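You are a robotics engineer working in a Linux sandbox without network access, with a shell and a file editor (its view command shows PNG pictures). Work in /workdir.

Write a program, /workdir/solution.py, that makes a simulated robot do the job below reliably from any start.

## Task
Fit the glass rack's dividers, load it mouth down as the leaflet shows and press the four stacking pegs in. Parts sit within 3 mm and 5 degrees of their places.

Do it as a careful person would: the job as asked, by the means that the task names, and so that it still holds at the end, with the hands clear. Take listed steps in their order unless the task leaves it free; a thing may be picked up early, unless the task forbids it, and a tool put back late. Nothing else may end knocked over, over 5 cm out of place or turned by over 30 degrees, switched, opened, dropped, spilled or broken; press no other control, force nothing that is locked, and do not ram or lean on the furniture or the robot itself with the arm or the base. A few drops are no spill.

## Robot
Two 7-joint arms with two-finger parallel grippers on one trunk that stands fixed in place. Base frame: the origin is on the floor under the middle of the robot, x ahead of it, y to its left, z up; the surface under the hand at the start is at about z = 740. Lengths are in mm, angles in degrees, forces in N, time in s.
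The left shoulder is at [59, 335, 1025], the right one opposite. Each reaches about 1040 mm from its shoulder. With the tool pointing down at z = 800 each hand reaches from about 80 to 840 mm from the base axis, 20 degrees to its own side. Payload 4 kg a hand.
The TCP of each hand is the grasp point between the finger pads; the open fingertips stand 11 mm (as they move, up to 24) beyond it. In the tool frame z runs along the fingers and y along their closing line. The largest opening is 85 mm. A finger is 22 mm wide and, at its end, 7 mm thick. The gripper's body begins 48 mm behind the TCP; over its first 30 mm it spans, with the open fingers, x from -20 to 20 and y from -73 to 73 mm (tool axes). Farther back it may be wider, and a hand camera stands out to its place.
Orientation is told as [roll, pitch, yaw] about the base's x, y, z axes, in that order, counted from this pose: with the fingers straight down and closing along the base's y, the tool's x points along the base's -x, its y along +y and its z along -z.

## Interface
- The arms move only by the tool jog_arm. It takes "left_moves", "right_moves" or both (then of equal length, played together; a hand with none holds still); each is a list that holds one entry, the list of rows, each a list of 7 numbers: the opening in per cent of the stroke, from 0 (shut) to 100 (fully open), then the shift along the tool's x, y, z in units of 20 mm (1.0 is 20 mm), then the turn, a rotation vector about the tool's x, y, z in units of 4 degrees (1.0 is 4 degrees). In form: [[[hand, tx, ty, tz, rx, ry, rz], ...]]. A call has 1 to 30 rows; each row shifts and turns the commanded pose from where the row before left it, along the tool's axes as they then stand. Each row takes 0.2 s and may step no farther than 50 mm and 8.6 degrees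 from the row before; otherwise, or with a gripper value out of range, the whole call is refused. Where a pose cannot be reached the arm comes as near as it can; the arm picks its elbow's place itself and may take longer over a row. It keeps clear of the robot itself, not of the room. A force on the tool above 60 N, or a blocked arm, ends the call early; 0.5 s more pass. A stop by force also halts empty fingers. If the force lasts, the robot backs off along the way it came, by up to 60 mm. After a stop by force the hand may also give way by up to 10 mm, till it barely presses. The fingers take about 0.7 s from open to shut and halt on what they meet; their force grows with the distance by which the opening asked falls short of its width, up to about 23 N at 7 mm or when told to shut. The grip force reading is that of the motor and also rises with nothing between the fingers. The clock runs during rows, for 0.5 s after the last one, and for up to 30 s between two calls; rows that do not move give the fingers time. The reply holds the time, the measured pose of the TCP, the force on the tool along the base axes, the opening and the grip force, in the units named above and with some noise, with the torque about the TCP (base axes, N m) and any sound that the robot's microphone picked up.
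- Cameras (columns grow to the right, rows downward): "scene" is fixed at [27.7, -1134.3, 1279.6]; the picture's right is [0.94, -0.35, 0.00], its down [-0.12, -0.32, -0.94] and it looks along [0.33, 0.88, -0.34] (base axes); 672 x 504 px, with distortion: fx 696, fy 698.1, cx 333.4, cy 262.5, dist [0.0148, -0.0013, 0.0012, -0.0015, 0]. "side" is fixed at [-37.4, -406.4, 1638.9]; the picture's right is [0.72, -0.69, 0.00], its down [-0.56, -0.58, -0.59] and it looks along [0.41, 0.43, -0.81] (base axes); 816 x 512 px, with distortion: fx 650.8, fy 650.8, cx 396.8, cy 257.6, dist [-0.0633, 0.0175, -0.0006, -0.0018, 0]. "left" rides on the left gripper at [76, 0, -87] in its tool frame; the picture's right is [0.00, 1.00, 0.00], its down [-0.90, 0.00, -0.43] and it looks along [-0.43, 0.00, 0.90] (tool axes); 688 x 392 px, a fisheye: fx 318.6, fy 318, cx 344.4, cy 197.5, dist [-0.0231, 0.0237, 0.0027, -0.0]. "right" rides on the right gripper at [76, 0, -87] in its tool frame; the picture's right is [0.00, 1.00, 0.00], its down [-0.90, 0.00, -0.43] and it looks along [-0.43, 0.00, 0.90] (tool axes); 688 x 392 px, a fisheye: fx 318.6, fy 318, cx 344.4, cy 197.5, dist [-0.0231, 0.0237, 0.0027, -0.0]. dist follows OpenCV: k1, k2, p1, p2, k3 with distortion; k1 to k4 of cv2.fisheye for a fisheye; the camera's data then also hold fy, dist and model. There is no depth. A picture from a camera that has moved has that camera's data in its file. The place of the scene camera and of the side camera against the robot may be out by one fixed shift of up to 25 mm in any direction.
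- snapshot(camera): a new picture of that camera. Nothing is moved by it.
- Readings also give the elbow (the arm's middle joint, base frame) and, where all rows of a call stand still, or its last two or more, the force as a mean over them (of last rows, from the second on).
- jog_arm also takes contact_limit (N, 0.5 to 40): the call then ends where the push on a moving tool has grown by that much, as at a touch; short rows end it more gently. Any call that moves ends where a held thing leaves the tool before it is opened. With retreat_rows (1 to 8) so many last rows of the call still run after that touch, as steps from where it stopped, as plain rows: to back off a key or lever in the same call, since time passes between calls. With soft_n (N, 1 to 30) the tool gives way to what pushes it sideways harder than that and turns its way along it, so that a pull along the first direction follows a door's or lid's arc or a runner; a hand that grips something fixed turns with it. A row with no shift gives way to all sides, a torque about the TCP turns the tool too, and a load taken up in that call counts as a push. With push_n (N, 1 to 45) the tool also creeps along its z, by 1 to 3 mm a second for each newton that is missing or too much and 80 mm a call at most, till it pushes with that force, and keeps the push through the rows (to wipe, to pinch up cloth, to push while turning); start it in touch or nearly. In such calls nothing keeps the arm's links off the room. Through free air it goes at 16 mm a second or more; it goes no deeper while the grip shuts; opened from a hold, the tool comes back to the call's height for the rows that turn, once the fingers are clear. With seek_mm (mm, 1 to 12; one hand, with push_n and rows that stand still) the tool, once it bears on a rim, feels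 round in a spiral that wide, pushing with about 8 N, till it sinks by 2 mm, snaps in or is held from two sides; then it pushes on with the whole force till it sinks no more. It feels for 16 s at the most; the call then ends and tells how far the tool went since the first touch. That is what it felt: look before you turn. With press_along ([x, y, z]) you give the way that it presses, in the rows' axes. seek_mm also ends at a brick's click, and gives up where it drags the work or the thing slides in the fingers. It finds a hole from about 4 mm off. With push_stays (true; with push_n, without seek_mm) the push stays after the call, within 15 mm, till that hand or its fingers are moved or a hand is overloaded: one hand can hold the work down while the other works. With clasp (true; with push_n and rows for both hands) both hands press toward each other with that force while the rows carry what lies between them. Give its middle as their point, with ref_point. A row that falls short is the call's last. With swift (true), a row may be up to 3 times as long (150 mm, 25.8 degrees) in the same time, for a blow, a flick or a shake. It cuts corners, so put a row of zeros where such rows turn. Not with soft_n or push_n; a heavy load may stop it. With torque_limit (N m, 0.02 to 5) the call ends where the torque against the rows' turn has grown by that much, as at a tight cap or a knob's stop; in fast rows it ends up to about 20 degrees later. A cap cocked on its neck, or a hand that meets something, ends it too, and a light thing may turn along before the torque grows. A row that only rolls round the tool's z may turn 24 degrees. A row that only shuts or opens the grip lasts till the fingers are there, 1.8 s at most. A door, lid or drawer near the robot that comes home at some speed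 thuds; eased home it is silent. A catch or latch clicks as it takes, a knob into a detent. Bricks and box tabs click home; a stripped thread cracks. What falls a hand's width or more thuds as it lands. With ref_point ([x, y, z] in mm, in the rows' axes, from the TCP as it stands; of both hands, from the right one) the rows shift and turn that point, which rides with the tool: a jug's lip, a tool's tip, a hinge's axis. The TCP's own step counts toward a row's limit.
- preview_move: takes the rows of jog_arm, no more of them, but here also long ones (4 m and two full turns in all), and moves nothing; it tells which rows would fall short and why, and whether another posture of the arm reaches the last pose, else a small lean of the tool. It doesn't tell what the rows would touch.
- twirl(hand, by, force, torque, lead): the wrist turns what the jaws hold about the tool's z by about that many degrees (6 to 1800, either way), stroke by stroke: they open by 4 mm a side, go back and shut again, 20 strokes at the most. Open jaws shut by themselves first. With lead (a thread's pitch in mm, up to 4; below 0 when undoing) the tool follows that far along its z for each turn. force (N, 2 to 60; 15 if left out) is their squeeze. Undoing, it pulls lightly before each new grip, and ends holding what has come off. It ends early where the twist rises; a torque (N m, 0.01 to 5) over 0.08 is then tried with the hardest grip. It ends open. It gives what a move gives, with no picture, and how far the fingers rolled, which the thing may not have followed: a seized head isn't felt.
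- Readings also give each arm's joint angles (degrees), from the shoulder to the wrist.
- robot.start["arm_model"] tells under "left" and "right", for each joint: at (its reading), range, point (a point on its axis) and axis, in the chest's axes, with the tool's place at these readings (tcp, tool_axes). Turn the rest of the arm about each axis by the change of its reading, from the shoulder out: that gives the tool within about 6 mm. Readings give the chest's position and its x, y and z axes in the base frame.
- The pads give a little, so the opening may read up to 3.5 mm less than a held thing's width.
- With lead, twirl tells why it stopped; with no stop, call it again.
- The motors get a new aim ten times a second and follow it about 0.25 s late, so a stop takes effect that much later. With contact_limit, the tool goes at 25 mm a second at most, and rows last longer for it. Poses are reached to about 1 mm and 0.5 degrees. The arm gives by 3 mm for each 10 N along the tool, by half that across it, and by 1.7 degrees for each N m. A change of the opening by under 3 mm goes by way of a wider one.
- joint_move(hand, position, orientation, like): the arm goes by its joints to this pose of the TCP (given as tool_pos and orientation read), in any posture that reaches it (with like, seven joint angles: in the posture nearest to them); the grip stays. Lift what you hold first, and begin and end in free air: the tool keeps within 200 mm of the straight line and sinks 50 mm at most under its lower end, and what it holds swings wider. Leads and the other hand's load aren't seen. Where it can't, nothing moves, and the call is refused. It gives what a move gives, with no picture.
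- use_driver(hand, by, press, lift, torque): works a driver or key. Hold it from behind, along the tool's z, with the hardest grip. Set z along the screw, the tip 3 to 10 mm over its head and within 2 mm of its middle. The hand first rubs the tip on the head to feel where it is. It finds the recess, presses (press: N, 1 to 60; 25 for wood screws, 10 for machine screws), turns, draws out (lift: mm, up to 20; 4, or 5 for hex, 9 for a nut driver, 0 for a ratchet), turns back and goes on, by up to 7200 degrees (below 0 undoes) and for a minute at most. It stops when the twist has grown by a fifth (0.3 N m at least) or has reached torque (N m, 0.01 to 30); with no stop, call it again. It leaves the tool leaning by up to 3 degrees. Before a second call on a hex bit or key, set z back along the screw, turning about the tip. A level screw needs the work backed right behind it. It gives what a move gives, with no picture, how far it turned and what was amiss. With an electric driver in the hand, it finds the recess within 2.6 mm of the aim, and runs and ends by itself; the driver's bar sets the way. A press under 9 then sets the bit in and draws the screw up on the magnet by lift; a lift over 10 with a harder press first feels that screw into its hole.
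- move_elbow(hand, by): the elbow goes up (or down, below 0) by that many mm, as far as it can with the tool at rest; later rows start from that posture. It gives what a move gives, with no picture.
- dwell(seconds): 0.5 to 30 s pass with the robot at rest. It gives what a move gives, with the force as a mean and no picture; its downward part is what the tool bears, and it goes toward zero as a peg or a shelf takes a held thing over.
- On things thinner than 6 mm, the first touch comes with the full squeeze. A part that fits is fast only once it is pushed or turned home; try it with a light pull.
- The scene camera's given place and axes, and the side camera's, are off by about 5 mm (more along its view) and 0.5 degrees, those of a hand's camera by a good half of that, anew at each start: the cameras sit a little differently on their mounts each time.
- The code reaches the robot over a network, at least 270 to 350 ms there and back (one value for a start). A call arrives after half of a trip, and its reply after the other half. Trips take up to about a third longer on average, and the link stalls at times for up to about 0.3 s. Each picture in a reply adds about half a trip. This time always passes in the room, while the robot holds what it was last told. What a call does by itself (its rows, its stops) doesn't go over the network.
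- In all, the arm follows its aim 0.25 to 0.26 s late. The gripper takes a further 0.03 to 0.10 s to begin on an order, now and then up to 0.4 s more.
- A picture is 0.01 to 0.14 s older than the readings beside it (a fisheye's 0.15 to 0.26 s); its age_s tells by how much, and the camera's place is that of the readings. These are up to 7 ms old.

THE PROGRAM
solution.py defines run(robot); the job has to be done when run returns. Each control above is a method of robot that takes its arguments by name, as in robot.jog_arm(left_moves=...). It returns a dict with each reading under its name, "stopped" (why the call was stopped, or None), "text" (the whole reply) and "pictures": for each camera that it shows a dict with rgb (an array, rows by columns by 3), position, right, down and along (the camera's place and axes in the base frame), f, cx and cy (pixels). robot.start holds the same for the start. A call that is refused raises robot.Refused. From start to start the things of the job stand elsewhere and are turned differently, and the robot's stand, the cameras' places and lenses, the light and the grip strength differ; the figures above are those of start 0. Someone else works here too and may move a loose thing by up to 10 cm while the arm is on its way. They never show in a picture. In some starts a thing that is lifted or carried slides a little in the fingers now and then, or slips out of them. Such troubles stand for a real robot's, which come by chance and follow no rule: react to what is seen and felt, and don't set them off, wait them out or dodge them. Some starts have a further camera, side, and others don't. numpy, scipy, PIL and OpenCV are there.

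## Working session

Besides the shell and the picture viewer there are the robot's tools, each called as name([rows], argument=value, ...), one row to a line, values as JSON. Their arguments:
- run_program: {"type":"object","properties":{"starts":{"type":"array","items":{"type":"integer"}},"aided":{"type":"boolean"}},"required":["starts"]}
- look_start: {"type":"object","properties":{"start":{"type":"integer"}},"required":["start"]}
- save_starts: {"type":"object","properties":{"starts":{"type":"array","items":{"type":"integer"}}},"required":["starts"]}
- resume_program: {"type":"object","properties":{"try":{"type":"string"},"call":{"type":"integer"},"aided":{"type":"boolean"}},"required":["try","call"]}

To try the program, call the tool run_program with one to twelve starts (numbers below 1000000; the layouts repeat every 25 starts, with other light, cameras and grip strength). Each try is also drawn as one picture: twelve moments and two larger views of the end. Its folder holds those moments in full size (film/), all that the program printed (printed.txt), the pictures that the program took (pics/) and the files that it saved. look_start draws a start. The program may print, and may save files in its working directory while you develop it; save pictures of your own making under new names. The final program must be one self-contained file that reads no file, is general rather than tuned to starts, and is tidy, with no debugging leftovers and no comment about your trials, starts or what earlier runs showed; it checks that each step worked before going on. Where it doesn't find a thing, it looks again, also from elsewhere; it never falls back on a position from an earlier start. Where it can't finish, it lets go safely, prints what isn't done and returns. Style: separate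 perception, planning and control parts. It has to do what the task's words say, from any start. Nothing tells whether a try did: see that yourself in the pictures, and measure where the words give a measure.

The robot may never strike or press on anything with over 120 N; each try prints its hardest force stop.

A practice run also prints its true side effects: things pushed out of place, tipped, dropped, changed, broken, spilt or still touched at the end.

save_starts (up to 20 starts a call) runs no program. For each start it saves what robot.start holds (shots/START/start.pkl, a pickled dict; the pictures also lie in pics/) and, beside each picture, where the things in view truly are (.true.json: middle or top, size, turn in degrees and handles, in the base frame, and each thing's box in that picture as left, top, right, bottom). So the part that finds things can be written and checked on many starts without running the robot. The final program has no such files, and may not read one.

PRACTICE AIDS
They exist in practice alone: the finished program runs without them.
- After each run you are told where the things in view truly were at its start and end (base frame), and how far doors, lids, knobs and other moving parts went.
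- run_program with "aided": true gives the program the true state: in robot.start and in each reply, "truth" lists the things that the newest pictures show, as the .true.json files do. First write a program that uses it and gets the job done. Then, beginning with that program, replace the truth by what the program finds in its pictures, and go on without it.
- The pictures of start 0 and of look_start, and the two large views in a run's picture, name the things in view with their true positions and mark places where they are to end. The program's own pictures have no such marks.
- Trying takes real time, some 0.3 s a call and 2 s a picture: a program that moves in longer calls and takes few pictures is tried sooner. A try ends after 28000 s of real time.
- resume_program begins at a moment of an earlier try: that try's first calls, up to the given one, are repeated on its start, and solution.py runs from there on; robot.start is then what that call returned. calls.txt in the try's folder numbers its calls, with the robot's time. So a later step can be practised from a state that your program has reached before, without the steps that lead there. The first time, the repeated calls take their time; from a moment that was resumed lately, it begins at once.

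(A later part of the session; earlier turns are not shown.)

```bash
cd /workdir; cat src/70_job.py
```

```text
@dataclass
class Load:
    """A part in a hand, with its pose in the tool's frame."""
    arm: Arm
    kind: str
    in_hand: Pose
    stopovers: list

    @property
    def part(self):
        return Part(self.kind, self.arm.pose @ self.in_hand)

    def tool_for(self, pose):
        return pose @ self.in_hand.inverse()


class Job:
    """Takes the leaflet's steps one by one, checks each, and starts a step anew after a setback."""

    def __init__(self, robot):
        self.robot = robot
        readings = dict(robot.start)
        left, right = (Arm(robot, side, readings) for side in SIDES)
        left.other, right.other = right, left
        self.arms = {"left": left, "right": right}
        self.scene = Scene()
        self.planner = Planner(self.scene, robot.start)
        self.load = None
        self.last_seen = None

    # ---- Moving about

    def carries(self, arm):
        return bool(self.load) and self.load.arm is arm

    def check_hold(self):
        load = self.load
        if load and ("left the tool" in load.arm.stopped or load.arm.opening < 0.5 * grip_width(load.kind, load.in_hand)):
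            self.load, self.last_seen = None, load.part
            raise Setback(f"the {NAMES[load.kind]} slipped out of the fingers")

    def go(self, arm, *waypoints, step=40.0):
        arrived = arm.move(*waypoints, step=step)
        self.check_hold()
        if not arrived:
            raise Setback(f"the {arm.side} hand did not get where it was sent")

    def way(self, arm, goal):
        load = Part(self.load.kind, self.load.in_hand).surface() if self.carries(arm) else None
        return self.planner.route(arm.side, arm.aim, goal, max(arm.opening, arm.asked), load, arm.other.block())

    def reach(self, arm, *goals):
        """Goes over the things on the table to the first of the goals that has a free way; tells whether one had."""
        for goal in goals:
            way = self.way(arm, goal)
            if way and arm.can_pass(way):
                self.go(arm, *way, step=28.0 if self.carries(arm) else 45.0)
                return True
        return False

    def travel(self, arm, *goals):
        """Like reach; if need be, by way of the parking spot and with the other hand out of the way."""
        if self.reach(arm, *goals):
            return
        self.park(arm, untwist=True)
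        if self.reach(arm, *goals):
            return
        if not self.carries(arm.other):
            self.park(arm.other)
        if not self.reach(arm, *goals):
            raise Setback(f"there is no free way for the {arm.side} hand")

    def park(self, arm, untwist=False):
        """Takes a hand high up to its own side, and sets its arm's posture right there if it needs that."""
        y = SIDES[arm.side] * 450 + (self.scene.rack.p[1] / 3 if self.scene.rack else 0)
        spot = Pose(np.array([445.0, y, TABLE + 290]), tool_axes(0))
        there = np.linalg.norm(arm.pose.p - spot.p) < 20 or self.reach(arm, spot)
        if not there:
            inward = np.array([min(arm.pose.p[0], 480), *arm.pose.p[1:]])
            self.reach(arm, *(Pose(np.array([x, y, z]), arm.pose.R) for z in (spot.p[2], spot.p[2] - 50)
                              for x, y, _ in (spot.p, (spot.p + inward) / 2, inward)))
        if (untwist or arm.twisted or not there) and arm.pose.p[2] > TABLE + 225:
            arm.untwist(spot.p)
            self.check_hold()

    def look_at(self, point, distance=300.0, arm=None):
        """A picture from over a point, by the hand on that side."""
        arm = arm or self.arms["left" if point[1] > self.scene.rack.p[1] - 40 else "right"]
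        if np.linalg.norm((arm.other.pose.p - point)[:2]) < 330:
            self.park(arm.other)
        arm.asked = STROKE
        self.travel(arm, *self.planner.viewpoints(arm.side, point, arm.pose, distance))
        return arm.look()

    # ---- Getting to know the scene

    def find_rack(self):
        left, right = self.arms.values()
        left.asked = right.asked = STROKE
        self.park(right)
        if left.twisted:
            self.park(left)
        views = [right.look()]
        for x, y in ((420, 60), (400, -80), (470, 200)):
            self.go(left, Pose(np.array([x, y, TABLE + 300.0]), tool_axes(0)))
            views.append(left.look())
            rack = face_tag(views, search_rack(views))
            self.scene.leaflet = find_leaflet(views)
            if rack and self.scene.leaflet:
                self.scene.rack = rack
                return
        raise Setback("the rack and the leaflet were not both seen")

    def calibrate(self, arm, anchor):
        """Fits a camera's mount from views all round the rack. The anchor's arm gives the frame for both."""
        scene, sign, views = self.scene, SIDES[arm.side], []
        self.park(arm.other)
        arm.asked = STROKE
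        for yaw, lean, x, y, distance in ((0, 0, 0, 120, 260), (0, 0, 0, 0, 230), (0, 22, -30, 0, 240),
                                          (90, -22, 0, 0, 240), (180, -22, 0, 0, 240), (180, -10, -20, 130, 260)):
            R = tool_axes(sign * yaw, lean)
            aimed = scene.rack.p + [x, sign * y, RACK_WALL]
            tool = Pose(aimed - distance * R @ turn(EY, -17) @ EZ - R @ CAMERA_ON_TOOL, R)
            if self.reach(arm, tool):
                views.append(arm.look())
        mount, rack, share = fit_mount(views, search_known_rack(views, scene.rack))
        if len(views) < 4 or share < 0.6:
            raise Setback("the rack did not keep its place in the pictures")
        shift = (scene.rack.p - rack.p) * [1, 1, 0]
        shift = (0 if anchor or np.linalg.norm(shift) > 2 else shift) + (TABLE - rack.p[2]) * EZ
        arm.set_mount(np.append(mount, shift))
        scene.rack = rack.shifted(shift)
        for view in views:
            view.set_mount(arm.mount)
        return views

    def survey(self):
        scene = self.scene
        self.find_rack()
        views = {}
        for arm in self.arms.values():
            views[arm.side] = self.calibrate(arm, anchor=arm.side == "left")
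            beside = scene.rack.p[1] + SIDES[arm.side] * 300
            for x in (660, 380):
                views[arm.side].append(self.look_at(np.array([x, beside, TABLE]), 350.0, arm))
        scene.leaflet = find_leaflet(views["left"][:4] + views["right"][:4]) or scene.leaflet
        plan = read_plan(views["left"] + views["right"], scene.leaflet)
        if not plan:
            view = self.look_at(scene.leaflet.page.apply([*PAGE_PLAN, 0]) - 60 * EX, 260.0)
            plan = read_plan([view], find_leaflet([view]) or scene.leaflet)
        if not plan:
            raise Setback("the leaflet's plan could not be read")
        scene.places = rack_places(plan)
        for kinds in (("green", "brass", "blue", "yellow"), SEARCH_ORDER):
            scene.find_trays([view for side in SIDES for view in views[side][:1] + views[side][-3:]])
            scene.loose = []
            for kind, side in itertools.product(kinds, SIDES):
                centre = (560, scene.rack.p[1] + SIDES[side] * 290)
                scene.discover(views[side][:1] + views[side][-3:], kind, centre, (360, 330))
        for kind in COUNT:
            self.search(kind, COUNT[kind], 4)
        return True

    def search(self, kind, wanted, most=99):
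        """Looks from more places until as many loose parts of a kind are known as are wanted."""
        scene = self.scene
        y = scene.rack.p[1]
        spots = [np.array([x, y + aside, TABLE]) for aside in (0, 280, -280, 480, -480) for x in (340, 560, 780)
                 if abs(aside) > PAGE_HALF or x < scene.leaflet.pose.p[0]]
        if self.last_seen:
            here = np.array([*self.last_seen.middle[:2], TABLE])
            spots = [here] + sorted(spots, key=lambda spot: np.linalg.norm(spot - here))
        for spot in spots[:most]:
            if sum(part.kind == kind for part in scene.loose) >= wanted:
                break
            try:
                scene.recheck([self.look_at(spot, 320.0)], spot, 200.0)
            except Setback:
                continue

    # ---- Picking up

    def post_lookout(self, arm, part, busy):
        """Puts the idle hand where its camera sees the part arrive, clear of the poses in which the other is busy."""
        avoid = [block for tool in busy for block in arm.other.block(tool)]
        arm.asked = STROKE
        spots = self.planner.lookouts(arm.side, part, arm.pose, avoid)
        if (any(np.linalg.norm(spot.p - arm.pose.p) < 45 and np.linalg.norm(to_rotvec(spot.R.T @ arm.pose.R)) < 15
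                for spot in spots) and self.planner.room([arm.pose], STROKE, avoid) > 3):
            return
        if not self.load and spots and not self.way(arm, spots[0]):
            self.park(arm.other)
        if not self.reach(arm, *spots):
            self.park(arm, untwist=True)
            self.reach(arm, *spots)

    def choose_fetch(self, kind, targets):
        """The best plan that the arm can follow, with the other hand posted for it; and its stopovers, if it needs one."""
        scene, hands = self.scene, {side: arm.pose for side, arm in self.arms.items()}
        self.search(kind, 1)
        parts = sorted((part for part in scene.loose if part.kind == kind), key=lambda part: (
            part.tilt < 20, not scene.over_rack(part.middle), np.linalg.norm(part.middle - scene.rack.p)))
        for part, direct in itertools.product(parts, (True, False)):
            goals = targets if direct else self.planner.stopovers(part, targets, hands)
            for plan in self.planner.fetches(part, goals, hands)[:10]:
                arm, hover = self.arms[plan.side], backed(plan.tool, HIGH_HOVER)
                arrival = raised(plan.end, entry_height(kind))
                self.post_lookout(arm.other, Part(kind, arrival @ plan.grip.inverse()), [hover, plan.tool, arrival])
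                there = self.way(arm, hover)
                load = Part(kind, plan.grip.inverse()).surface()
                onward = there and self.planner.route(arm.side, plan.tool, arrival, plan.opening, load, arm.other.block(), part)
                if onward and arm.can_pass([*there, plan.tool, *onward, plan.end]):
                    return plan, [] if direct else goals
        raise Setback(f"no {NAMES[kind]} was found where a hand can take it")

    def fetch(self, kind, targets):
        """Picks up a part of this kind, looking twice on the way down whether it is still there."""
        scene = self.scene
        for arm in self.arms.values():
            if arm.twisted:
                self.park(arm)
        plan, stopovers = self.choose_fetch(kind, targets)
        arm, part = self.arms[plan.side], plan.part
        arm.asked = plan.opening
        self.travel(arm, backed(plan.tool, HIGH_HOVER))
        self.last_seen, planned = part, plan.tool
        views = [arm.look()]
        scene.recheck(views, part.middle, 110.0)
        if (part not in scene.loose or np.linalg.norm(plan.tool.p - planned.p) > 12
                or self.planner.pick_room(part, plan.tool, plan.opening) < 0.3):
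            raise Setback(f"the {NAMES[kind]} or its neighbours are not where they were")
        self.go(arm, backed(plan.tool, LOW_HOVER), step=25.0)
        views.append(arm.look())
        if scene.refit(views[1:], part).fit < FAINT_FIT:
            self.go(arm, backed(plan.tool, HIGH_HOVER))
            scene.recheck([arm.look()], part.middle, 110.0)
            raise Setback(f"the {NAMES[kind]} is no longer under the hand")
        part.pose = scene.refit(views, part).pose
        arm.settle(backed(plan.tool, LOW_HOVER), within=0.8)
        if arm.feel_to(plan.tool, 4.0, 2.5) > 4.0:
            raise Setback(f"the fingers met something on their way down to the {NAMES[kind]}")
        arm.settle(plan.tool, within=0.8, tries=1)
        arm.grip(0)
        width = grip_width(kind, plan.grip.inverse())
        if arm.opening < 0.3 * width:
            scene.loose.remove(part)
            scene.mirages.append((kind, part.middle))
        if not (abs(arm.opening - width) < 5 if kind in GLASSES else -2.4 < arm.opening - width < 1.3):
            raise Setback(f"the fingers did not close on the {NAMES[kind]}")
        scene.loose.remove(part)
        in_hand = arm.pose.inverse() @ skewed(part, plan.skew)
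        centred = in_hand.shifted(-Part(kind, in_hand).middle[1] * EY)
        self.load = Load(arm, kind, centred, stopovers)
        if part.tilt < 3 and not scene.over_rack(part.middle, 40) and part.pose.p[2] < TABLE + 8:
            scene.stands.append(part.pose.p)

    # ---- Putting in

    def sight(self, rack_too=True):
        """Measures the rack and the held part with both cameras; gives how far the part had slid."""
        load, scene = self.load, self.scene
        views = [load.arm.look(), load.arm.other.look()]
        if rack_too and not scene.follow_rack(views, [load.part]):
            raise Setback("the rack is not to be seen where it was")
        held = fit_held(views, load.kind, load.arm.pose, load.in_hand, scene.obstacles())
        slid = np.linalg.norm(held.surface() - Part(load.kind, load.in_hand).surface(), axis=1).max()
        if held.fit < FAINT_FIT:
            return 0.0
        load.in_hand = held.pose
        return slid

    def bring(self, places):
        """Carries the load over one of the places; gives that place and the part's seat in the rack's frame."""
        load, scene, arm = self.load, self.scene, self.load.arm
        rise, parked = entry_height(load.kind), False
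        for _ in range(5):
            targets = [scene.rack @ place.pose for place in places]
            for _, index, seat in self.planner.seats(arm.side, load.kind, load.in_hand, targets, arm.pose):
                arrival = raised(load.tool_for(seat), rise)
                if arm.can_pass([*(self.way(arm, arrival) or [arrival]), load.tool_for(seat)]):
                    break
            else:
                if not parked:
                    parked = True
                    self.park(arm, untwist=True)
                    self.park(arm.other)
                    continue
                hands = {side: each.pose for side, each in self.arms.items()}
                load.stopovers = self.planner.stopovers(load.part, targets, hands)
                raise Setback(f"the {NAMES[load.kind]} cannot be put in as it is held")
            self.post_lookout(arm.other, Part(load.kind, raised(seat, rise)), [arm.pose, arrival])
            if not self.reach(arm, arrival):
                self.travel(arm, arrival)
                self.post_lookout(arm.other, load.part, [arrival])
            seat = scene.rack.inverse() @ seat
            self.sight()
            if np.linalg.norm(raised(load.tool_for(scene.rack @ seat), rise).p - arrival.p) < 6:
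                return places[index], seat
        raise Setback(f"the {NAMES[load.kind]} keeps shifting")

    def thread_in(self, seat):
        """Enters a divider one end first and sets that end against the wall, which leaves all the play to the other."""
        load, arm = self.load, self.load.arm
        first = -1 if seat.R[0, 0] > 0 else 1
        tools = [load.tool_for(seat @ Pose(np.array([first * shift, 0, DIVIDER_HEIGHT - depth]), turn(EY, first * tilt)))
                 for depth, shift, tilt in ((-12, -2.2, 3.5), (0, -2.2, 3.5), (0, 1.5, 3.5), (10, 1.5, 1.5), (18, 0, 0))]
        self.go(arm, tools[0])
        arm.settle(tools[0], within=0.7, tries=2)
        return arm.move(*tools[1:], step=4.0, contact_limit=10.0)

    def lower(self, seat):
        """Lowers a divider or a glass until it stands on its seat; tells whether it got there."""
        load, arm = self.load, self.load.arm
        tool, divider = load.tool_for(seat), load.kind in DIVIDERS
        if divider:
            self.thread_in(seat)
        else:
            self.go(arm, raised(tool, DIVIDER_HEIGHT + 7))
            arm.settle(raised(tool, DIVIDER_HEIGHT + 7), within=1.0)
        self.check_hold()
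        left = arm.feel_to(raised(tool, 9), 10.0 if divider else 4.0, 3.0)
        self.check_hold()
        if left > 3:
            return False
        for tries_left in range(4, -1, -1):
            if not divider:
                arm.settle(raised(tool, 6), within=0.7)
            left = arm.feel_to(raised(tool, -4), 10.0 if divider else 3.0, 6.5)
            self.check_hold()
            if divider or left > 9 or not tries_left or np.linalg.norm((load.part.pose.p - seat.p)[:2]) < 1.3:
                return left < 9

    def press_in(self, place, seat):
        """Presses a peg home, feeling round for the hole if it meets the rim; tells whether it went in."""
        arm, tool = self.load.arm, self.load.tool_for(seat)

        def proud():
            self.check_hold()
            return arm.pose.p[2] - tool.p[2]

        self.go(arm, raised(tool, PIN + 4))
        arm.settle(raised(tool, PIN + 4))
        arm.feel_to(raised(tool, PIN - 6), 4.0, 8.0)
        sounds = arm.press(PEG_PUSH, proud() + 4)
        if "snap" not in sounds and proud() > 7:
            sounds += arm.seek(12.0, 4.0)
            sounds += arm.press(PEG_PUSH, proud() + 4)
        place.pressed = "snap" in sounds
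        return place.pressed or proud() < 7

    def let_go(self):
        load, self.load = self.load, None
        load.arm.ease()
        load.arm.grip(load.arm.opening + release_gap(load.kind))
        self.last_seen = load.part
        self.go(load.arm, raised(load.arm.aim, 30), raised(load.arm.aim, HIGH_HOVER), step=20.0)

    def put_in(self, places):
        scene, arm, kind = self.scene, self.load.arm, self.load.kind
        place, seat = self.bring(places)
        if not (self.press_in(place, scene.rack @ seat) if kind == "peg" else self.lower(scene.rack @ seat)):
            self.go(arm, raised(self.load.tool_for(scene.rack @ seat), entry_height(kind)), step=10.0)
            raise Setback(f"the {NAMES[kind]} met something on its way in")
        place.filled = place.pose
        self.let_go()
        self.inspect([arm.look(), arm.other.look()], [place])
        return bool(place.filled)

    def put_down(self):
        """Sets the load on a free spot, from which it is then picked up anew."""
        load, arm = self.load, self.load.arm
        stopovers, load.stopovers = load.stopovers, []
        for _, _, pose in self.planner.seats(arm.side, load.kind, load.in_hand, stopovers, arm.pose):
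            tool = load.tool_for(pose)
            if arm.can_pass([raised(tool, HIGH_HOVER), tool]):
                break
        else:
            raise Setback(f"there is no spot to put the {NAMES[load.kind]} down on")
        if np.linalg.norm((arm.other.pose.p - tool.p)[:2]) < 350:
            self.park(arm.other)
        self.travel(arm, raised(tool, 40))
        self.sight(rack_too=False)
        tool = load.tool_for(pose)
        self.go(arm, raised(tool, 15), step=10.0)
        arm.feel_to(raised(tool, -5), 2.5, 9.0)
        self.check_hold()
        self.scene.loose.append(Part(load.kind, pose))
        self.let_go()

    # ---- Checking

    def closer_look(self, place):
        """Measures the part at a place from two more sides."""
        scene = self.scene
        part, views = Part(place.kind, scene.rack @ place.pose), []
        for arm in self.arms.values():
            self.post_lookout(arm, part, [])
            views.append(arm.look())
        with suppress(Setback):
            views.append(self.look_at(part.middle, 220.0))
        scene.follow_rack(views)
        return scene.measure(views, place)

    def push_home(self, part):
        """Presses on a peg or on a divider's higher half with the shut fingertips; tells whether it could."""
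        tops = part.pose.apply([[x, 0, part.height] for x in ((-60, 60) if part.kind in DIVIDERS else (0,))])
        for side, tool in self.planner.pushes(part, tops[tops[:, 2].argmax()]):
            arm = self.arms[side]
            self.park(arm.other)
            if arm.can_pass([raised(tool, 40), tool]):
                arm.asked = 0
                self.travel(arm, raised(tool, 40))
                self.go(arm, raised(tool, 6), step=15.0)
                arm.settle(raised(tool, 6), within=1.0)
                arm.feel_to(raised(tool, -8), 3.0, 14.0)
                arm.press(PEG_PUSH + 8, PIN)
                self.go(arm, raised(tool, HIGH_HOVER), step=20.0)
                return True
        return False

    def inspect(self, views, places):
        """Measures the parts at these places and pushes home what stands proud. What sits amiss counts as loose."""
        scene = self.scene
        scene.follow_rack(views)
        for place, part in [(place, scene.measure(views, place)) for place in places]:
            if not place.holds(part):
                part = self.closer_look(place)
            for _ in range(2):
                if not place.holds(part) and place.stands_proud(part):
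                    place.pressed |= self.push_home(Part(part.kind, scene.rack @ part.pose))
                    part = self.closer_look(place)
            stuck = place.kind == "peg" and place.stands_proud(part)
            place.filled = part.pose if place.holds(part) or stuck else None
            if not place.filled and part.fit > FAINT_FIT:
                scene.loose.append(Part(part.kind, scene.rack @ part.pose, part.fit))

    # ---- The whole job

    def recover(self):
        """Lifts the empty hands clear after a setback."""
        for arm in self.arms.values():
            if not self.carries(arm) and arm.pose.p[2] < TABLE + 130:
                if arm.asked == 0:
                    arm.grip(arm.opening + 10)
                arm.move(raised(arm.pose, min(HIGH_HOVER, TABLE + 160 - arm.pose.p[2])), step=20.0)

    def attempt(self, step, tries):
        """Repeats a step until it tells that it has worked; after more than one setback the arms start afresh."""
        reasons = []
        for _ in range(tries):
            self.planner.daring = 8.0 * len(reasons)
            try:
                if len(reasons) > 1:
                    for arm in self.arms.values():
                        self.park(arm, untwist=not self.carries(arm))
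                if step():
                    return
            except Setback as setback:
                reasons.append(str(setback))
                self.recover()
        raise Setback(reasons[-1] if reasons else "a part does not stay in its place")

    def fill_next(self):
        """Works on the first place that is still empty; tells whether one more is filled."""
        empty = [place for place in self.scene.places if not place.filled]
        if not empty:
            return True
        kind = self.load.kind if self.load else empty[0].kind
        places = [place for place in empty if place.kind == kind]
        if not self.load:
            self.fetch(kind, [self.scene.rack @ place.pose for place in places])
        return self.put_down() if self.load.stopovers else self.put_in(places)

    def final_check(self):
        middle = self.scene.rack.p + RACK_WALL * EZ
        views = [self.look_at(middle + 60 * SIDES[arm.side] * EY, 280.0, arm) for arm in self.arms.values()]
        self.inspect(views, self.scene.places)
        return True

    def do(self):
        self.attempt(self.survey, 4)
        places = self.scene.places
        for _ in range(4):
            while not all(place.filled for place in places):
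                self.attempt(self.fill_next, 12)
            self.attempt(self.final_check, 3)
            if all(place.filled for place in places):
                break

    def stand_clear(self):
        """Puts down what is still held and takes both hands away."""
        if self.load:
            with suppress(Setback):
                self.load.stopovers = self.planner.stopovers(self.load.part, None, None)
                self.put_down()
        if self.load:
            with suppress(Setback):
                self.load.arm.feel_to(raised(self.load.arm.pose, TABLE - self.load.part.surface()[:, 2].min()), 2.5, 999)
                self.let_go()
        self.recover()
        for arm in self.arms.values():
            with suppress(Setback):
                self.park(arm)


def run(robot):
    job = Job(robot)
    try:
        job.do()
    except Setback as setback:
        print(f"Stopped: {setback}.")
    job.stand_clear()
    for kind, count in COUNT.items():
        missing = count - sum(part.kind == kind for part in job.scene.seated())
        if missing:
            print(f"Not done: {missing} of {count} of the kind '{NAMES[kind]}' not seen in place.")
```

```bash
cd /workdir; cat src/60_arm.py dev/debug.py
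```

```text
# ======================================================================================
# Control
# ======================================================================================

ARM_SPRING = 1.2  # N for each mm that a pressing hand stays behind its aim
PEG_PUSH = 20.0
ELBOW_OUT = [-40, 20, -60, 95, 20, 70, 140]
EASY_JOINTS = np.array([[-115, 5, -150, 0, -80, 0, -180], [110, 126, 35, 145, 120, 117, 180]])


class Setback(Exception):
    """A step did not work out; the job takes stock and tries again."""


class Arm:
    """One arm: moves its hand along straight lines, works its fingers and takes its pictures."""

    def __init__(self, robot, side, readings):
        self.robot, self.side, self.readings = robot, side, readings
        self.mount = np.zeros(9)
        self.aim = self.pose
        self.asked = self.opening
        self.casts = []
        self.other = None

    def read(self, name):
        return self.readings[f"{self.side}_{name}"]

    @property
    def pose(self):
        angles = Rotation.from_euler("xyz", self.read("orientation"), degrees=True)
        return Pose(self.read("tool_pos") + self.mount[6:], angles.as_matrix() @ TOOL_DOWN)

    @property
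    def opening(self):
        return float(self.read("grip_width"))

    @property
    def force(self):
        return np.array(self.read("ft_force"), float)

    @property
    def pressing(self):
        return np.linalg.norm(self.force) > 3

    @property
    def stopped(self):
        return self.readings.get("stopped") or ""

    @property
    def heard(self):
        return str(self.readings.get("heard") or "")

    @property
    def twisted(self):
        """Whether the arm has got into a posture from which its joints soon come to their ends."""
        joints = np.array(self.read("joint angles"))
        return bool(np.any((joints < EASY_JOINTS[0]) | (joints > EASY_JOINTS[1])))

    def set_mount(self, mount):
        self.aim = self.aim.shifted(mount[6:] - self.mount[6:])
        self.mount = mount

    def _rows(self, poses):
        hand = float(np.clip(100 * self.asked / STROKE, 0, 100))
        return [[hand, *(a.local(b.p) / 20).tolist(), *(to_rotvec(a.R.T @ b.R) / 4).tolist()]
                for a, b in zip([self.aim, *poses], poses)]

    def _note(self, reply):
        self.readings.clear()
        self.readings.update(reply)

    def _jog(self, poses, **options):
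        self._note(self.robot.jog_arm(**{f"{self.side}_moves": [self._rows(poses)]}, **options))
        self.aim = poses[-1]
        shift, rotation = self.pose.p - self.aim.p, to_rotvec(self.aim.R.T @ self.pose.R)
        astray = np.linalg.norm(shift) > 6 or np.linalg.norm(rotation) > 1.5
        if self.stopped or "push_n" in options or (astray and not self.pressing):
            self.aim = self.pose
        elif not self.pressing:
            self.aim = Pose(self.aim.p + 0.4 * shift, self.aim.R @ from_rotvec(0.4 * rotation))

    def can_pass(self, waypoints):
        """Asks the robot whether the arm would reach all along this way."""
        poses = path_through(self.side, [self.aim, *waypoints], 400.0, 75.0)
        poses = [b for a, b in zip([None, *poses], poses) if a is not b]
        try:
            reply = self.robot.preview_move(**{f"{self.side}_moves": [self._rows(poses[:30])]})
        except self.robot.Refused:
            return True
        return "fall short" not in reply["text"]

    def move(self, *waypoints, step=40.0, **options):
        """Goes through the waypoints; tells whether the hand got there without a stop."""
        kept = [self.aim]
        for pose in waypoints[:-1]:
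            if np.linalg.norm(pose.p - kept[-1].p) > 2 or np.linalg.norm(to_rotvec(pose.R.T @ kept[-1].R)) > 1:
                kept.append(pose)
        poses = path_through(self.side, kept + [waypoints[-1]], step)
        poses += poses[-1:] * (1 if len(poses) < 6 or options else 3)
        for first in range(0, len(poses), 30):
            self._jog(poses[first:first + 30], **options)
            goal = poses[first:first + 30][-1]
            if (self.stopped or np.linalg.norm(self.pose.p - goal.p) > 6
                    or np.linalg.norm(to_rotvec(goal.R.T @ self.pose.R)) > 3):
                return False
        return True

    def untwist(self, point):
        """Goes by the joints to a point, with the tool pointing down and the elbow up and out."""
        with suppress(self.robot.Refused):
            self._note(self.robot.joint_move(hand=self.side, position=(point - self.mount[6:]).tolist(),
                                             orientation=[0, 0, 0], like=ELBOW_OUT))
            self.aim = self.pose

    def nudge(self, goal, **options):
        """Moves by the difference between the goal and the hand's measured pose."""
        pose = self.pose
        return self.move(Pose(self.aim.p + goal.p - pose.p, goal.R @ pose.R.T @ self.aim.R), **options)

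    def settle(self, goal, within=0.5, tries=3):
        """Trims the hand's pose by small moves until it is within so many mm of the goal, sideways."""
        for _ in range(tries):
            shift, rotation = goal.p - self.pose.p, to_rotvec(self.pose.R.T @ goal.R)
            if np.linalg.norm(shift[:2]) < within and abs(shift[2]) < 1.5 and np.linalg.norm(rotation) < 0.5:
                break
            if not self.nudge(goal):
                break

    def feel_to(self, goal, limit, slack):
        """Goes slowly to the goal or to a touch; gives the mm still to go. A touch over slack mm early is tried again."""
        way = unit(goal.p - self.pose.p)
        left = (goal.p - self.pose.p) @ way
        for _ in range(4):
            self.nudge(goal, step=5.0, contact_limit=limit)
            before, left = left, (goal.p - self.pose.p) @ way
            if left < slack or before - left < 1.5 or "left the tool" in self.stopped:
                break
        return float(left)

    def press(self, force, most):
        """Presses straight down until the force is reached or the hand has sunk by most mm, then eases off; gives what was heard."""
        start, sounds = self.pose.p[2], ""
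        for _ in range(3):
            missing, left = force - self.force[2], most - (start - self.pose.p[2])
            if missing < 3 or left < 0.5:
                break
            self.move(raised(self.aim, -missing / ARM_SPRING - min(left, 8)), step=5.0, contact_limit=float(missing))
            sounds += self.heard
            if self.stopped:
                break
        self.ease()
        return sounds

    def ease(self):
        """Takes the push off whatever the hand presses on."""
        if self.pressing:
            self.move(self.pose, step=10.0)

    def seek(self, force, width):
        """Presses down and feels round for a hole; gives what was heard."""
        self._jog([self.aim] * 3, push_n=force, seek_mm=width, press_along=(-EZ @ self.aim.R).tolist())
        return self.heard

    def grip(self, opening):
        self.asked = opening
        self._jog([self.aim] * 2)

    def block(self, tool=None):
        """Boxes round the hand and its camera, for the other hand to keep clear of."""
        tool = tool or self.pose
        return [Block.spanning(tool, (-60, 85), (-85, 85), (-380, 35)),
                Block.spanning(tool, (0, 120), (-45, 45), (-140, -65))]

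    def view(self, picture):
        solids = [arm.pose.apply(part) for arm in (self, self.other) for part in finger_parts(arm.opening)]
        ball = np.vstack([np.eye(3), -np.eye(3), unit(box_corners(*[(-1, 1)] * 3))]) * 1.15
        solids += [self.other.pose.apply(b[:3] + b[3] * ball) for b in body_balls()]
        view = View(picture, solids, self.mount)
        self.casts.append(view.cast)
        view.cast = np.median(self.casts, axis=0)
        return view

    def look(self):
        return self.view(self.robot.snapshot(camera=self.side)["pictures"][self.side])

# ---- development only
import pickle as _pk, time as _tm, traceback as _tb
np.set_printoptions(suppress=True,precision=1,linewidth=250)
_lf=open('log.txt','w')
def log(*a): print(*a,file=_lf,flush=True)
_n=[0]; _calls=[0]; _job=[None]
def _ps(P): return '%s ax%s yaw%.1f'%(P.p,(P.R[:,2]*100).round().astype(int),P.yaw)
def _look2(self):
    pic=self.robot.snapshot(camera=self.side)["pictures"][self.side]
    _n[0]+=1; _calls[0]+=1
    v=self.view(pic); v.name='v%03d'%_n[0]
    meta={k:x for k,x in self.readings.items() if k not in('pictures','text')}; meta.update(side=self.side,mount=self.mount,other_mount=self.other.mount,cast=v.cast)
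    J=_job[0]; sc=J.scene; T=lambda P: None if P is None else (P.p,P.R)
    meta['scene']=dict(rack=T(sc.rack),leaflet=T(sc.leaflet and sc.leaflet.pose),places=[(p.kind,T(p.pose),T(p.filled)) for p in sc.places],loose=[(p.kind,T(p.pose)) for p in sc.loose],fittings=[(T(b.pose),b.half) for b in sc.fittings],stands=list(sc.stands),load=J.load and (J.load.arm.side,J.load.kind,T(J.load.in_hand)))
    p=dict(pic); p['rgb']=cv2.imencode('.png',pic['rgb'][...,::-1])[1].tobytes()
    _pk.dump((p,meta),open(v.name+'.pkl','wb'))
    log('     look',v.name,self.side,self.pose.p,'call',_calls[0])
    return v
Arm.look=_look2
_jog=Arm._jog
def _jog2(self,poses,**o):
    _jog(self,poses,**o); r=self.readings; _calls[0]+=1
    extra={k:x for k,x in r.items() if not k.startswith(('left','right','chest')) and k not in('text','time','pictures','truth','stopped') and not k.startswith('stopped in')}
    log('     #%d %s t%.1f n%d'%(_calls[0],self.side[0],r['time'],len(poses)),self.pose.p,'e',self.pose.p-poses[-1].p,hand_angles(self.side,self.pose.R).round(),'F',self.force,'w',self.opening,'TW%s'%np.round(self.read('joint angles')) if self.twisted else '',{k:v for k,v in o.items() if k!='press_along'} or '',(r['stopped'] or '')[:110],extra or '')
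Arm._jog=_jog2
def _wrap(owner,name,show):
    f=getattr(owner,name) if owner else globals()[name]
    def g(*a,**k):
        t=_tm.process_time()
        try: r=f(*a,**k)
        except Setback as e:
            if not getattr(e,'told',0): e.told=1; log('!! SETBACK in',name,':',e)
            raise
        s=show(r,*a,**k)
        if s: log(s,'(%.1fs)'%(_tm.process_time()-t))
        return r
    if owner: setattr(owner,name,g)
    else: globals()[name]=g
_init=Job.__init__
def _init2(self,robot): _job[0]=self; _init(self,robot)
Job.__init__=_init2
def _cp(r,*a): _calls[0]+=1; return None if r else '  preview NO '+a[0].side+' '+_pv[0]
_pv=['']
_wrap(Arm,'can_pass',_cp)
def _ut(r,s,p): _calls[0]+=1; return '!! untwist %s -> %s %s'%(s.side,s.pose.p,np.round(s.read('joint angles')))
_wrap(Arm,'untwist',_ut)
_wrap(Planner,'route',lambda r,s,side,a,b,*x,**k:None if r else '!! no route %s %s %s -> %s %s'%(side,a.p,hand_angles(side,a.R),b.p,hand_angles(side,b.R)))
_loose=lambda sc:' | '.join('%s %s t%.0f f%.2f'%(p.kind,p.middle,p.tilt,p.fit) for p in sc.loose)
_wrap(Job,'calibrate',lambda r,s,arm,**k:'CAL %s %d %s rack %s'%(arm.side,len(r),arm.mount.round(2).tolist(),_ps(s.scene.rack)))
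_wrap(Job,'survey',lambda r,s:'SURVEY leaflet %s\n  %s'%(_ps(s.scene.leaflet.pose),_loose(s.scene)))
_wrap(Job,'choose_fetch',lambda r,s,k,t:(lambda r,so:('RELAY ' if so else '')+'PLAN %s %s at %s tilt %.0f cost %.1f skew %d open %.0f tool %s %s end %s %s'%(r.side,k,r.part.middle,r.part.tilt,r.cost,r.skew,r.opening,r.tool.p,hand_angles(r.side,r.tool.R),r.end.p,hand_angles(r.side,r.end.R)))(*r))
_wrap(Job,'fetch',lambda r,s,k,t:'HELD %s w %.1f in hand %s'%(k,s.load.arm.opening,_ps(s.load.in_hand)))
_wrap(Job,'sight',lambda r,s,**k:'  slid %.1f'%r)
_wrap(None,'fit_held',lambda r,*a:'  INHAND %s %s fit %.2f'%(r.kind,_ps(r.pose),r.fit))
_wrap(None,'fit_rack',lambda r,*a,**k:'  rack %s %.2f share %.2f'%(r[0].p[:2],r[0].yaw,r[1]))
_wrap(Scene,'measure',lambda r,s,v,place:'MEASURE %s %s err %s fit %.2f d %s'%(r.kind,place.pose.p[:2],np.array(place.error(r)),r.fit,r.middle-Part(r.kind,place.pose).middle))
_re=Scene.recheck
def _re2(self,views,centre,reach):
    b={id(p):(p,p.middle) for p in self.loose}; t=_tm.process_time(); _re(self,views,centre,reach)
    log('  recheck',' '.join('%s%s:%.2f'%(p.kind[0],p.middle-b[id(p)][1],p.fit) for p in self.loose if id(p) in b and (p.middle!=b[id(p)][1]).any()),'(%.1fs)'%(_tm.process_time()-t))
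    for p,m in b.values():
        if p not in self.loose: log('!! LOST',p.kind,m)
    for p in self.loose:
        if id(p) not in b: log('!! FOUND',p.kind,p.middle,'tilt %.0f fit %.2f'%(p.tilt,p.fit))
Scene.recheck=_re2
for _k in ('fill_next','put_in','put_down','final_check','look_at','post_lookout','search','push_home','closer_look'): _wrap(Job,_k,lambda *a,**k:None)
_run=run
def run(robot):
    pm=robot.preview_move
    def pv(**k):
        r=pm(**k); _pv[0]=r['text'][:300].replace('\n',' '); return r
    robot.preview_move=pv
    try: _run(robot)
    except Exception:
        log(_tb.format_exc()); raise
    log('END',sum(bool(p.filled) for p in _job[0].scene.places))
```

```bash
cd /workdir; cat /tmp/p.py; echo ------; cat /tmp/sv.py; echo -----; cat dev/load.py; ls /tmp/sc*.pkl; ls shots | head -50
```

```text
exec(open('/workdir/dev/load.py').read())
# plan every peg of every layout offline, with the glasses seated
for s in [int(a) for a in sys.argv[1:]]:
    run=f'010_start{s}'; st=pickle.load(open(f'shots/{s%25}/start.pkl','rb'))
    for i in range(18,60):
        S=scene_of(rv(run,i))
        if len(S.loose)>=17 or (i>30 and len(S.loose)>12): break
    S.fittings=tray_fittings([p for p in S.loose if p.kind in DIVIDERS]); S.stands=[p.pose.p for p in S.loose if p.kind in GLASSES]
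    S.loose=[p for p in S.loose if p.kind=='peg']
    for pl in S.places:
        if pl.kind!='peg': pl.filled=pl.pose
    P=Planner(S,st); hands={sd:Pose(np.array([445,450*SIDES[sd],1030.]),TOOL_DOWN) for sd in SIDES}
    T=[S.rack@pl.pose for pl in S.places if pl.kind=='peg']
    print('==',s,'rack',S.rack.p[:2],'leaflet',S.leaflet.pose.p[:2],len(S.fittings))
    for part in S.loose:
        t=time.time(); F=P.fetches(part,T,hands); t1=time.time()-t
        if not F:
            so=P.stopovers(part,T,hands); F=P.fetches(part,so,hands); print('   relay',len(so),'axis',part.axis,'%.1f'%(time.time()-t),end='')
            if not F: print('  ',part.middle.round(),round(part.tilt),'NONE'); continue
        f=F[0]; t=time.time(); r1=P.route(f.side,hands[f.side],backed(f.tool,90),f.opening); r2=P.route(f.side,f.tool,raised(f.end,30),f.opening,Part('peg',f.grip.inverse()).surface(),(),part)
        print('  ',part.middle.round(),round(part.tilt),f.side,'c%.0f o%.0f sk%d'%(f.cost,f.opening,f.skew),hand_angles(f.side,f.tool.R).round(),hand_angles(f.side,f.end.R).round(),r1 and len(r1),r2 and len(r2),'%.1f %.1f'%(t1,time.time()-t))
------
exec(open('/workdir/dev/load.py').read())
def survey(run):
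    vs,old=survey_views(run); views={s:[v for v in vs if v.r['side']==s] for s in SIDES}
    scene=Scene(); scene.rack=old.rack; scene.leaflet=old.leaflet; scene.places=old.places
    for kinds in (("green", "brass", "blue", "yellow"), SEARCH_ORDER):
        scene.find_trays([view for side in SIDES for view in views[side][:1] + views[side][-3:]])
        scene.loose = []
        for kind, side in itertools.product(kinds, SIDES):
            centre = (560, scene.rack.p[1] + SIDES[side] * 290)
            scene.discover(views[side][:1] + views[side][-3:], kind, centre, (360, 330))
    return scene,views,old
if __name__=='__main__':
  for s in sys.argv[1:]:
    t=time.time(); sc,views,old=survey('012_start'+s)
    D=[p for p in sc.loose if p.kind in DIVIDERS]; G=[p for p in sc.loose if p.kind in GLASSES]
    print(s,'%.0fs'%(time.time()-t),len(sc.loose),'div',sc.trays[0].local([p.pose.p for p in D]).mean(0).round(1),'gl',sc.trays[1].local([p.pose.p for p in G]).mean(0).round(1),'yaw %.1f %.1f'%(sc.trays[0].yaw,sc.trays[1].yaw),
      'clear',[round(float(p.fit),2) for p in G if p.kind=='clear'],'peg',[(round(float(p.fit),2),round(float(p.surface()[:,2].min()-sc.floor(p.middle)),1)) for p in sc.loose if p.kind=='peg'])
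    pickle.dump(sc,open('/tmp/sc%s.pkl'%s,'wb'))
-----
import glob,pickle,sys,os,time,json
for _f in sorted(glob.glob('/workdir/src/*.py')): exec(compile(open(_f).read(),_f,'exec'))
np.set_printoptions(suppress=True,linewidth=170,precision=2)
Z6=np.zeros(9)
def rp(r,side): return Pose(np.array(r[side+'_tool_pos'],float),Rotation.from_euler('xyz',r[side+'_orientation'],degrees=True).as_matrix()@TOOL_DOWN)
CAL=pickle.load(open('/workdir/dev/cal007.pkl','rb'))
def v7(s,i): return lv(f'/workdir/runs/007_start{s}/v{i:03d}.pkl',mount=CAL[s,'left' if 2<=i<=10 else 'right'])
def lv(f,side='left',mount=None,w=None):
    pic,r=pickle.load(open(f,'rb'))
    if isinstance(pic['rgb'],bytes):
        pic['rgb']=cv2.imdecode(np.frombuffer(pic['rgb'],np.uint8),1)[...,::-1]; side=r['side']
        if mount is None: mount=r['mount']
    if mount is None: mount=Z6
    mount=np.r_[mount,np.zeros(9-len(mount))]; T=rp(r,side).shifted(mount[6:]); w=r.get(side+'_grip_width',85) if w is None else w
    v=None
    if 'other_mount' in r:
        A=Arm(None,side,r); B=Arm(None,'left' if side=='right' else 'right',r); A.other=B; A.mount=mount; B.mount=r['other_mount']; v=A.view(pic)
    v=v or View(pic,[T.apply(p) for p in finger_parts(w)],mount); v.tool=T; v.r=r; return v
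def sv(s):
    d=pickle.load(open(f'/workdir/shots/{s}/start.pkl','rb')); return [View(d['pictures'][c],[rp(d,c).apply(p) for p in finger_parts(85)],Z6) for c in ('left','right')]
def draw(v,pts=(),sc=2,mask=False,cols=((0,0,255),(0,255,0),(255,0,255),(255,255,0),(0,255,255)),px=()):
    im=v.rgb[...,::-1].copy()
    if mask: im[v.clear<.5]=im[v.clear<.5]//2+np.array([100,0,0],np.uint8)
    im=cv2.resize(im,None,fx=sc,fy=sc,interpolation=cv2.INTER_CUBIC if sc>1 else cv2.INTER_AREA)
    for k,P in enumerate([v.project(np.asarray(P)) for P in pts if len(P)]+list(px)):
        for u in P.reshape(-1,2):
            if np.abs(u).max()<5000: cv2.circle(im,tuple(np.round(((u+.5)*sc-.5)*8).astype(int).tolist()),7,cols[k%len(cols)],-1,cv2.LINE_AA,3)
    return im
def tile(ims,cols,out='/tmp/m.png'):
    h=max(i.shape[0] for i in ims); w=max(i.shape[1] for i in ims)
    ims=[np.pad(i,((0,h-i.shape[0]),(0,w-i.shape[1]),(0,0))) for i in ims]
    while len(ims)%cols: ims.append(np.zeros_like(ims[0]))
    cv2.imwrite(out,np.vstack([np.hstack(ims[i:i+cols]) for i in range(0,len(ims),cols)]))

def pe(v,part):
    p,t,o,rim,vis=part_edges(part,v.pose.p); return p[vis]
def crop(v,im,sc,P,m=25):
    u=v.project(np.asarray(P).reshape(-1,3)); a=np.maximum(u.min(0)-m,0); b=u.max(0)+m
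    return im[int(a[1]*sc):int(b[1]*sc),int(a[0]*sc):int(b[0]*sc)]

_casts={}
def rv(run,i,**k):
    v=lv(f'/workdir/runs/{run}/v{i:03d}.pkl',**k)
    if 'cast' in v.r: v.cast=v.r['cast']; return v
    if run not in _casts:
        V=[lv(f'/workdir/runs/{run}/v{j:03d}.pkl') for j in range(1,25) if os.path.exists(f'/workdir/runs/{run}/v{j:03d}.pkl')]
        _casts[run]={s:np.median([w.cast for w in V if w.r['side']==s],axis=0) for s in SIDES}
    v.cast=_casts[run][v.r['side']]; return v
def scene_of(v):
    d=v.r['scene']; T=lambda t: None if t is None else Pose(*t); sc=Scene()
    sc.rack=T(d['rack']); sc.leaflet=d['leaflet'] and Leaflet(T(d['leaflet']))
    sc.places=[Place(k,T(a),T(b)) for k,a,b in d['places']]; sc.loose=[Part(k,T(a)) for k,a in d['loose']]
    sc.fittings=[Block(T(a),h) for a,h in d.get('fittings',[])]; sc.stands=d.get('stands',[])
    sc.load=d['load'] and (d['load'][0],d['load'][1],T(d['load'][2])); return sc
def ov(v,sc=1,scene=None):
    S=scene or scene_of(v); P=[pe(v,p) for p in S.things()]
    return draw(v,[np.vstack(P)[::2] if P else []],sc=sc)
def survey_views(run,idx=range(3,19)):
    v24=rv(run,24); mts={v24.r['side']:v24.r['mount'],('left' if v24.r['side']=='right' else 'right'):v24.r['other_mount']}
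    return [rv(run,i,mount=mts[rv(run,i).r['side']]) for i in idx], scene_of(rv(run,19))
def ortho(v,frame,half,sc=2):
    a,b=np.meshgrid(np.arange(-half[0],half[0],1/sc),np.arange(-half[1],half[1],1/sc))
    return v.sample(v.rgb,v.project(frame.apply(np.stack([a,b,0*a],-1))))[...,::-1].copy()
/tmp/sc50.pkl
/tmp/sc51.pkl
/tmp/sc53.pkl
/tmp/sc54.pkl
/tmp/sc55.pkl
/tmp/sc56.pkl
/tmp/sc57.pkl
/tmp/sc58.pkl
/tmp/sc59.pkl
/tmp/sc60.pkl
/tmp/sc61.pkl
0
1
10
11
2
3
4
5
6
7
8
9
```

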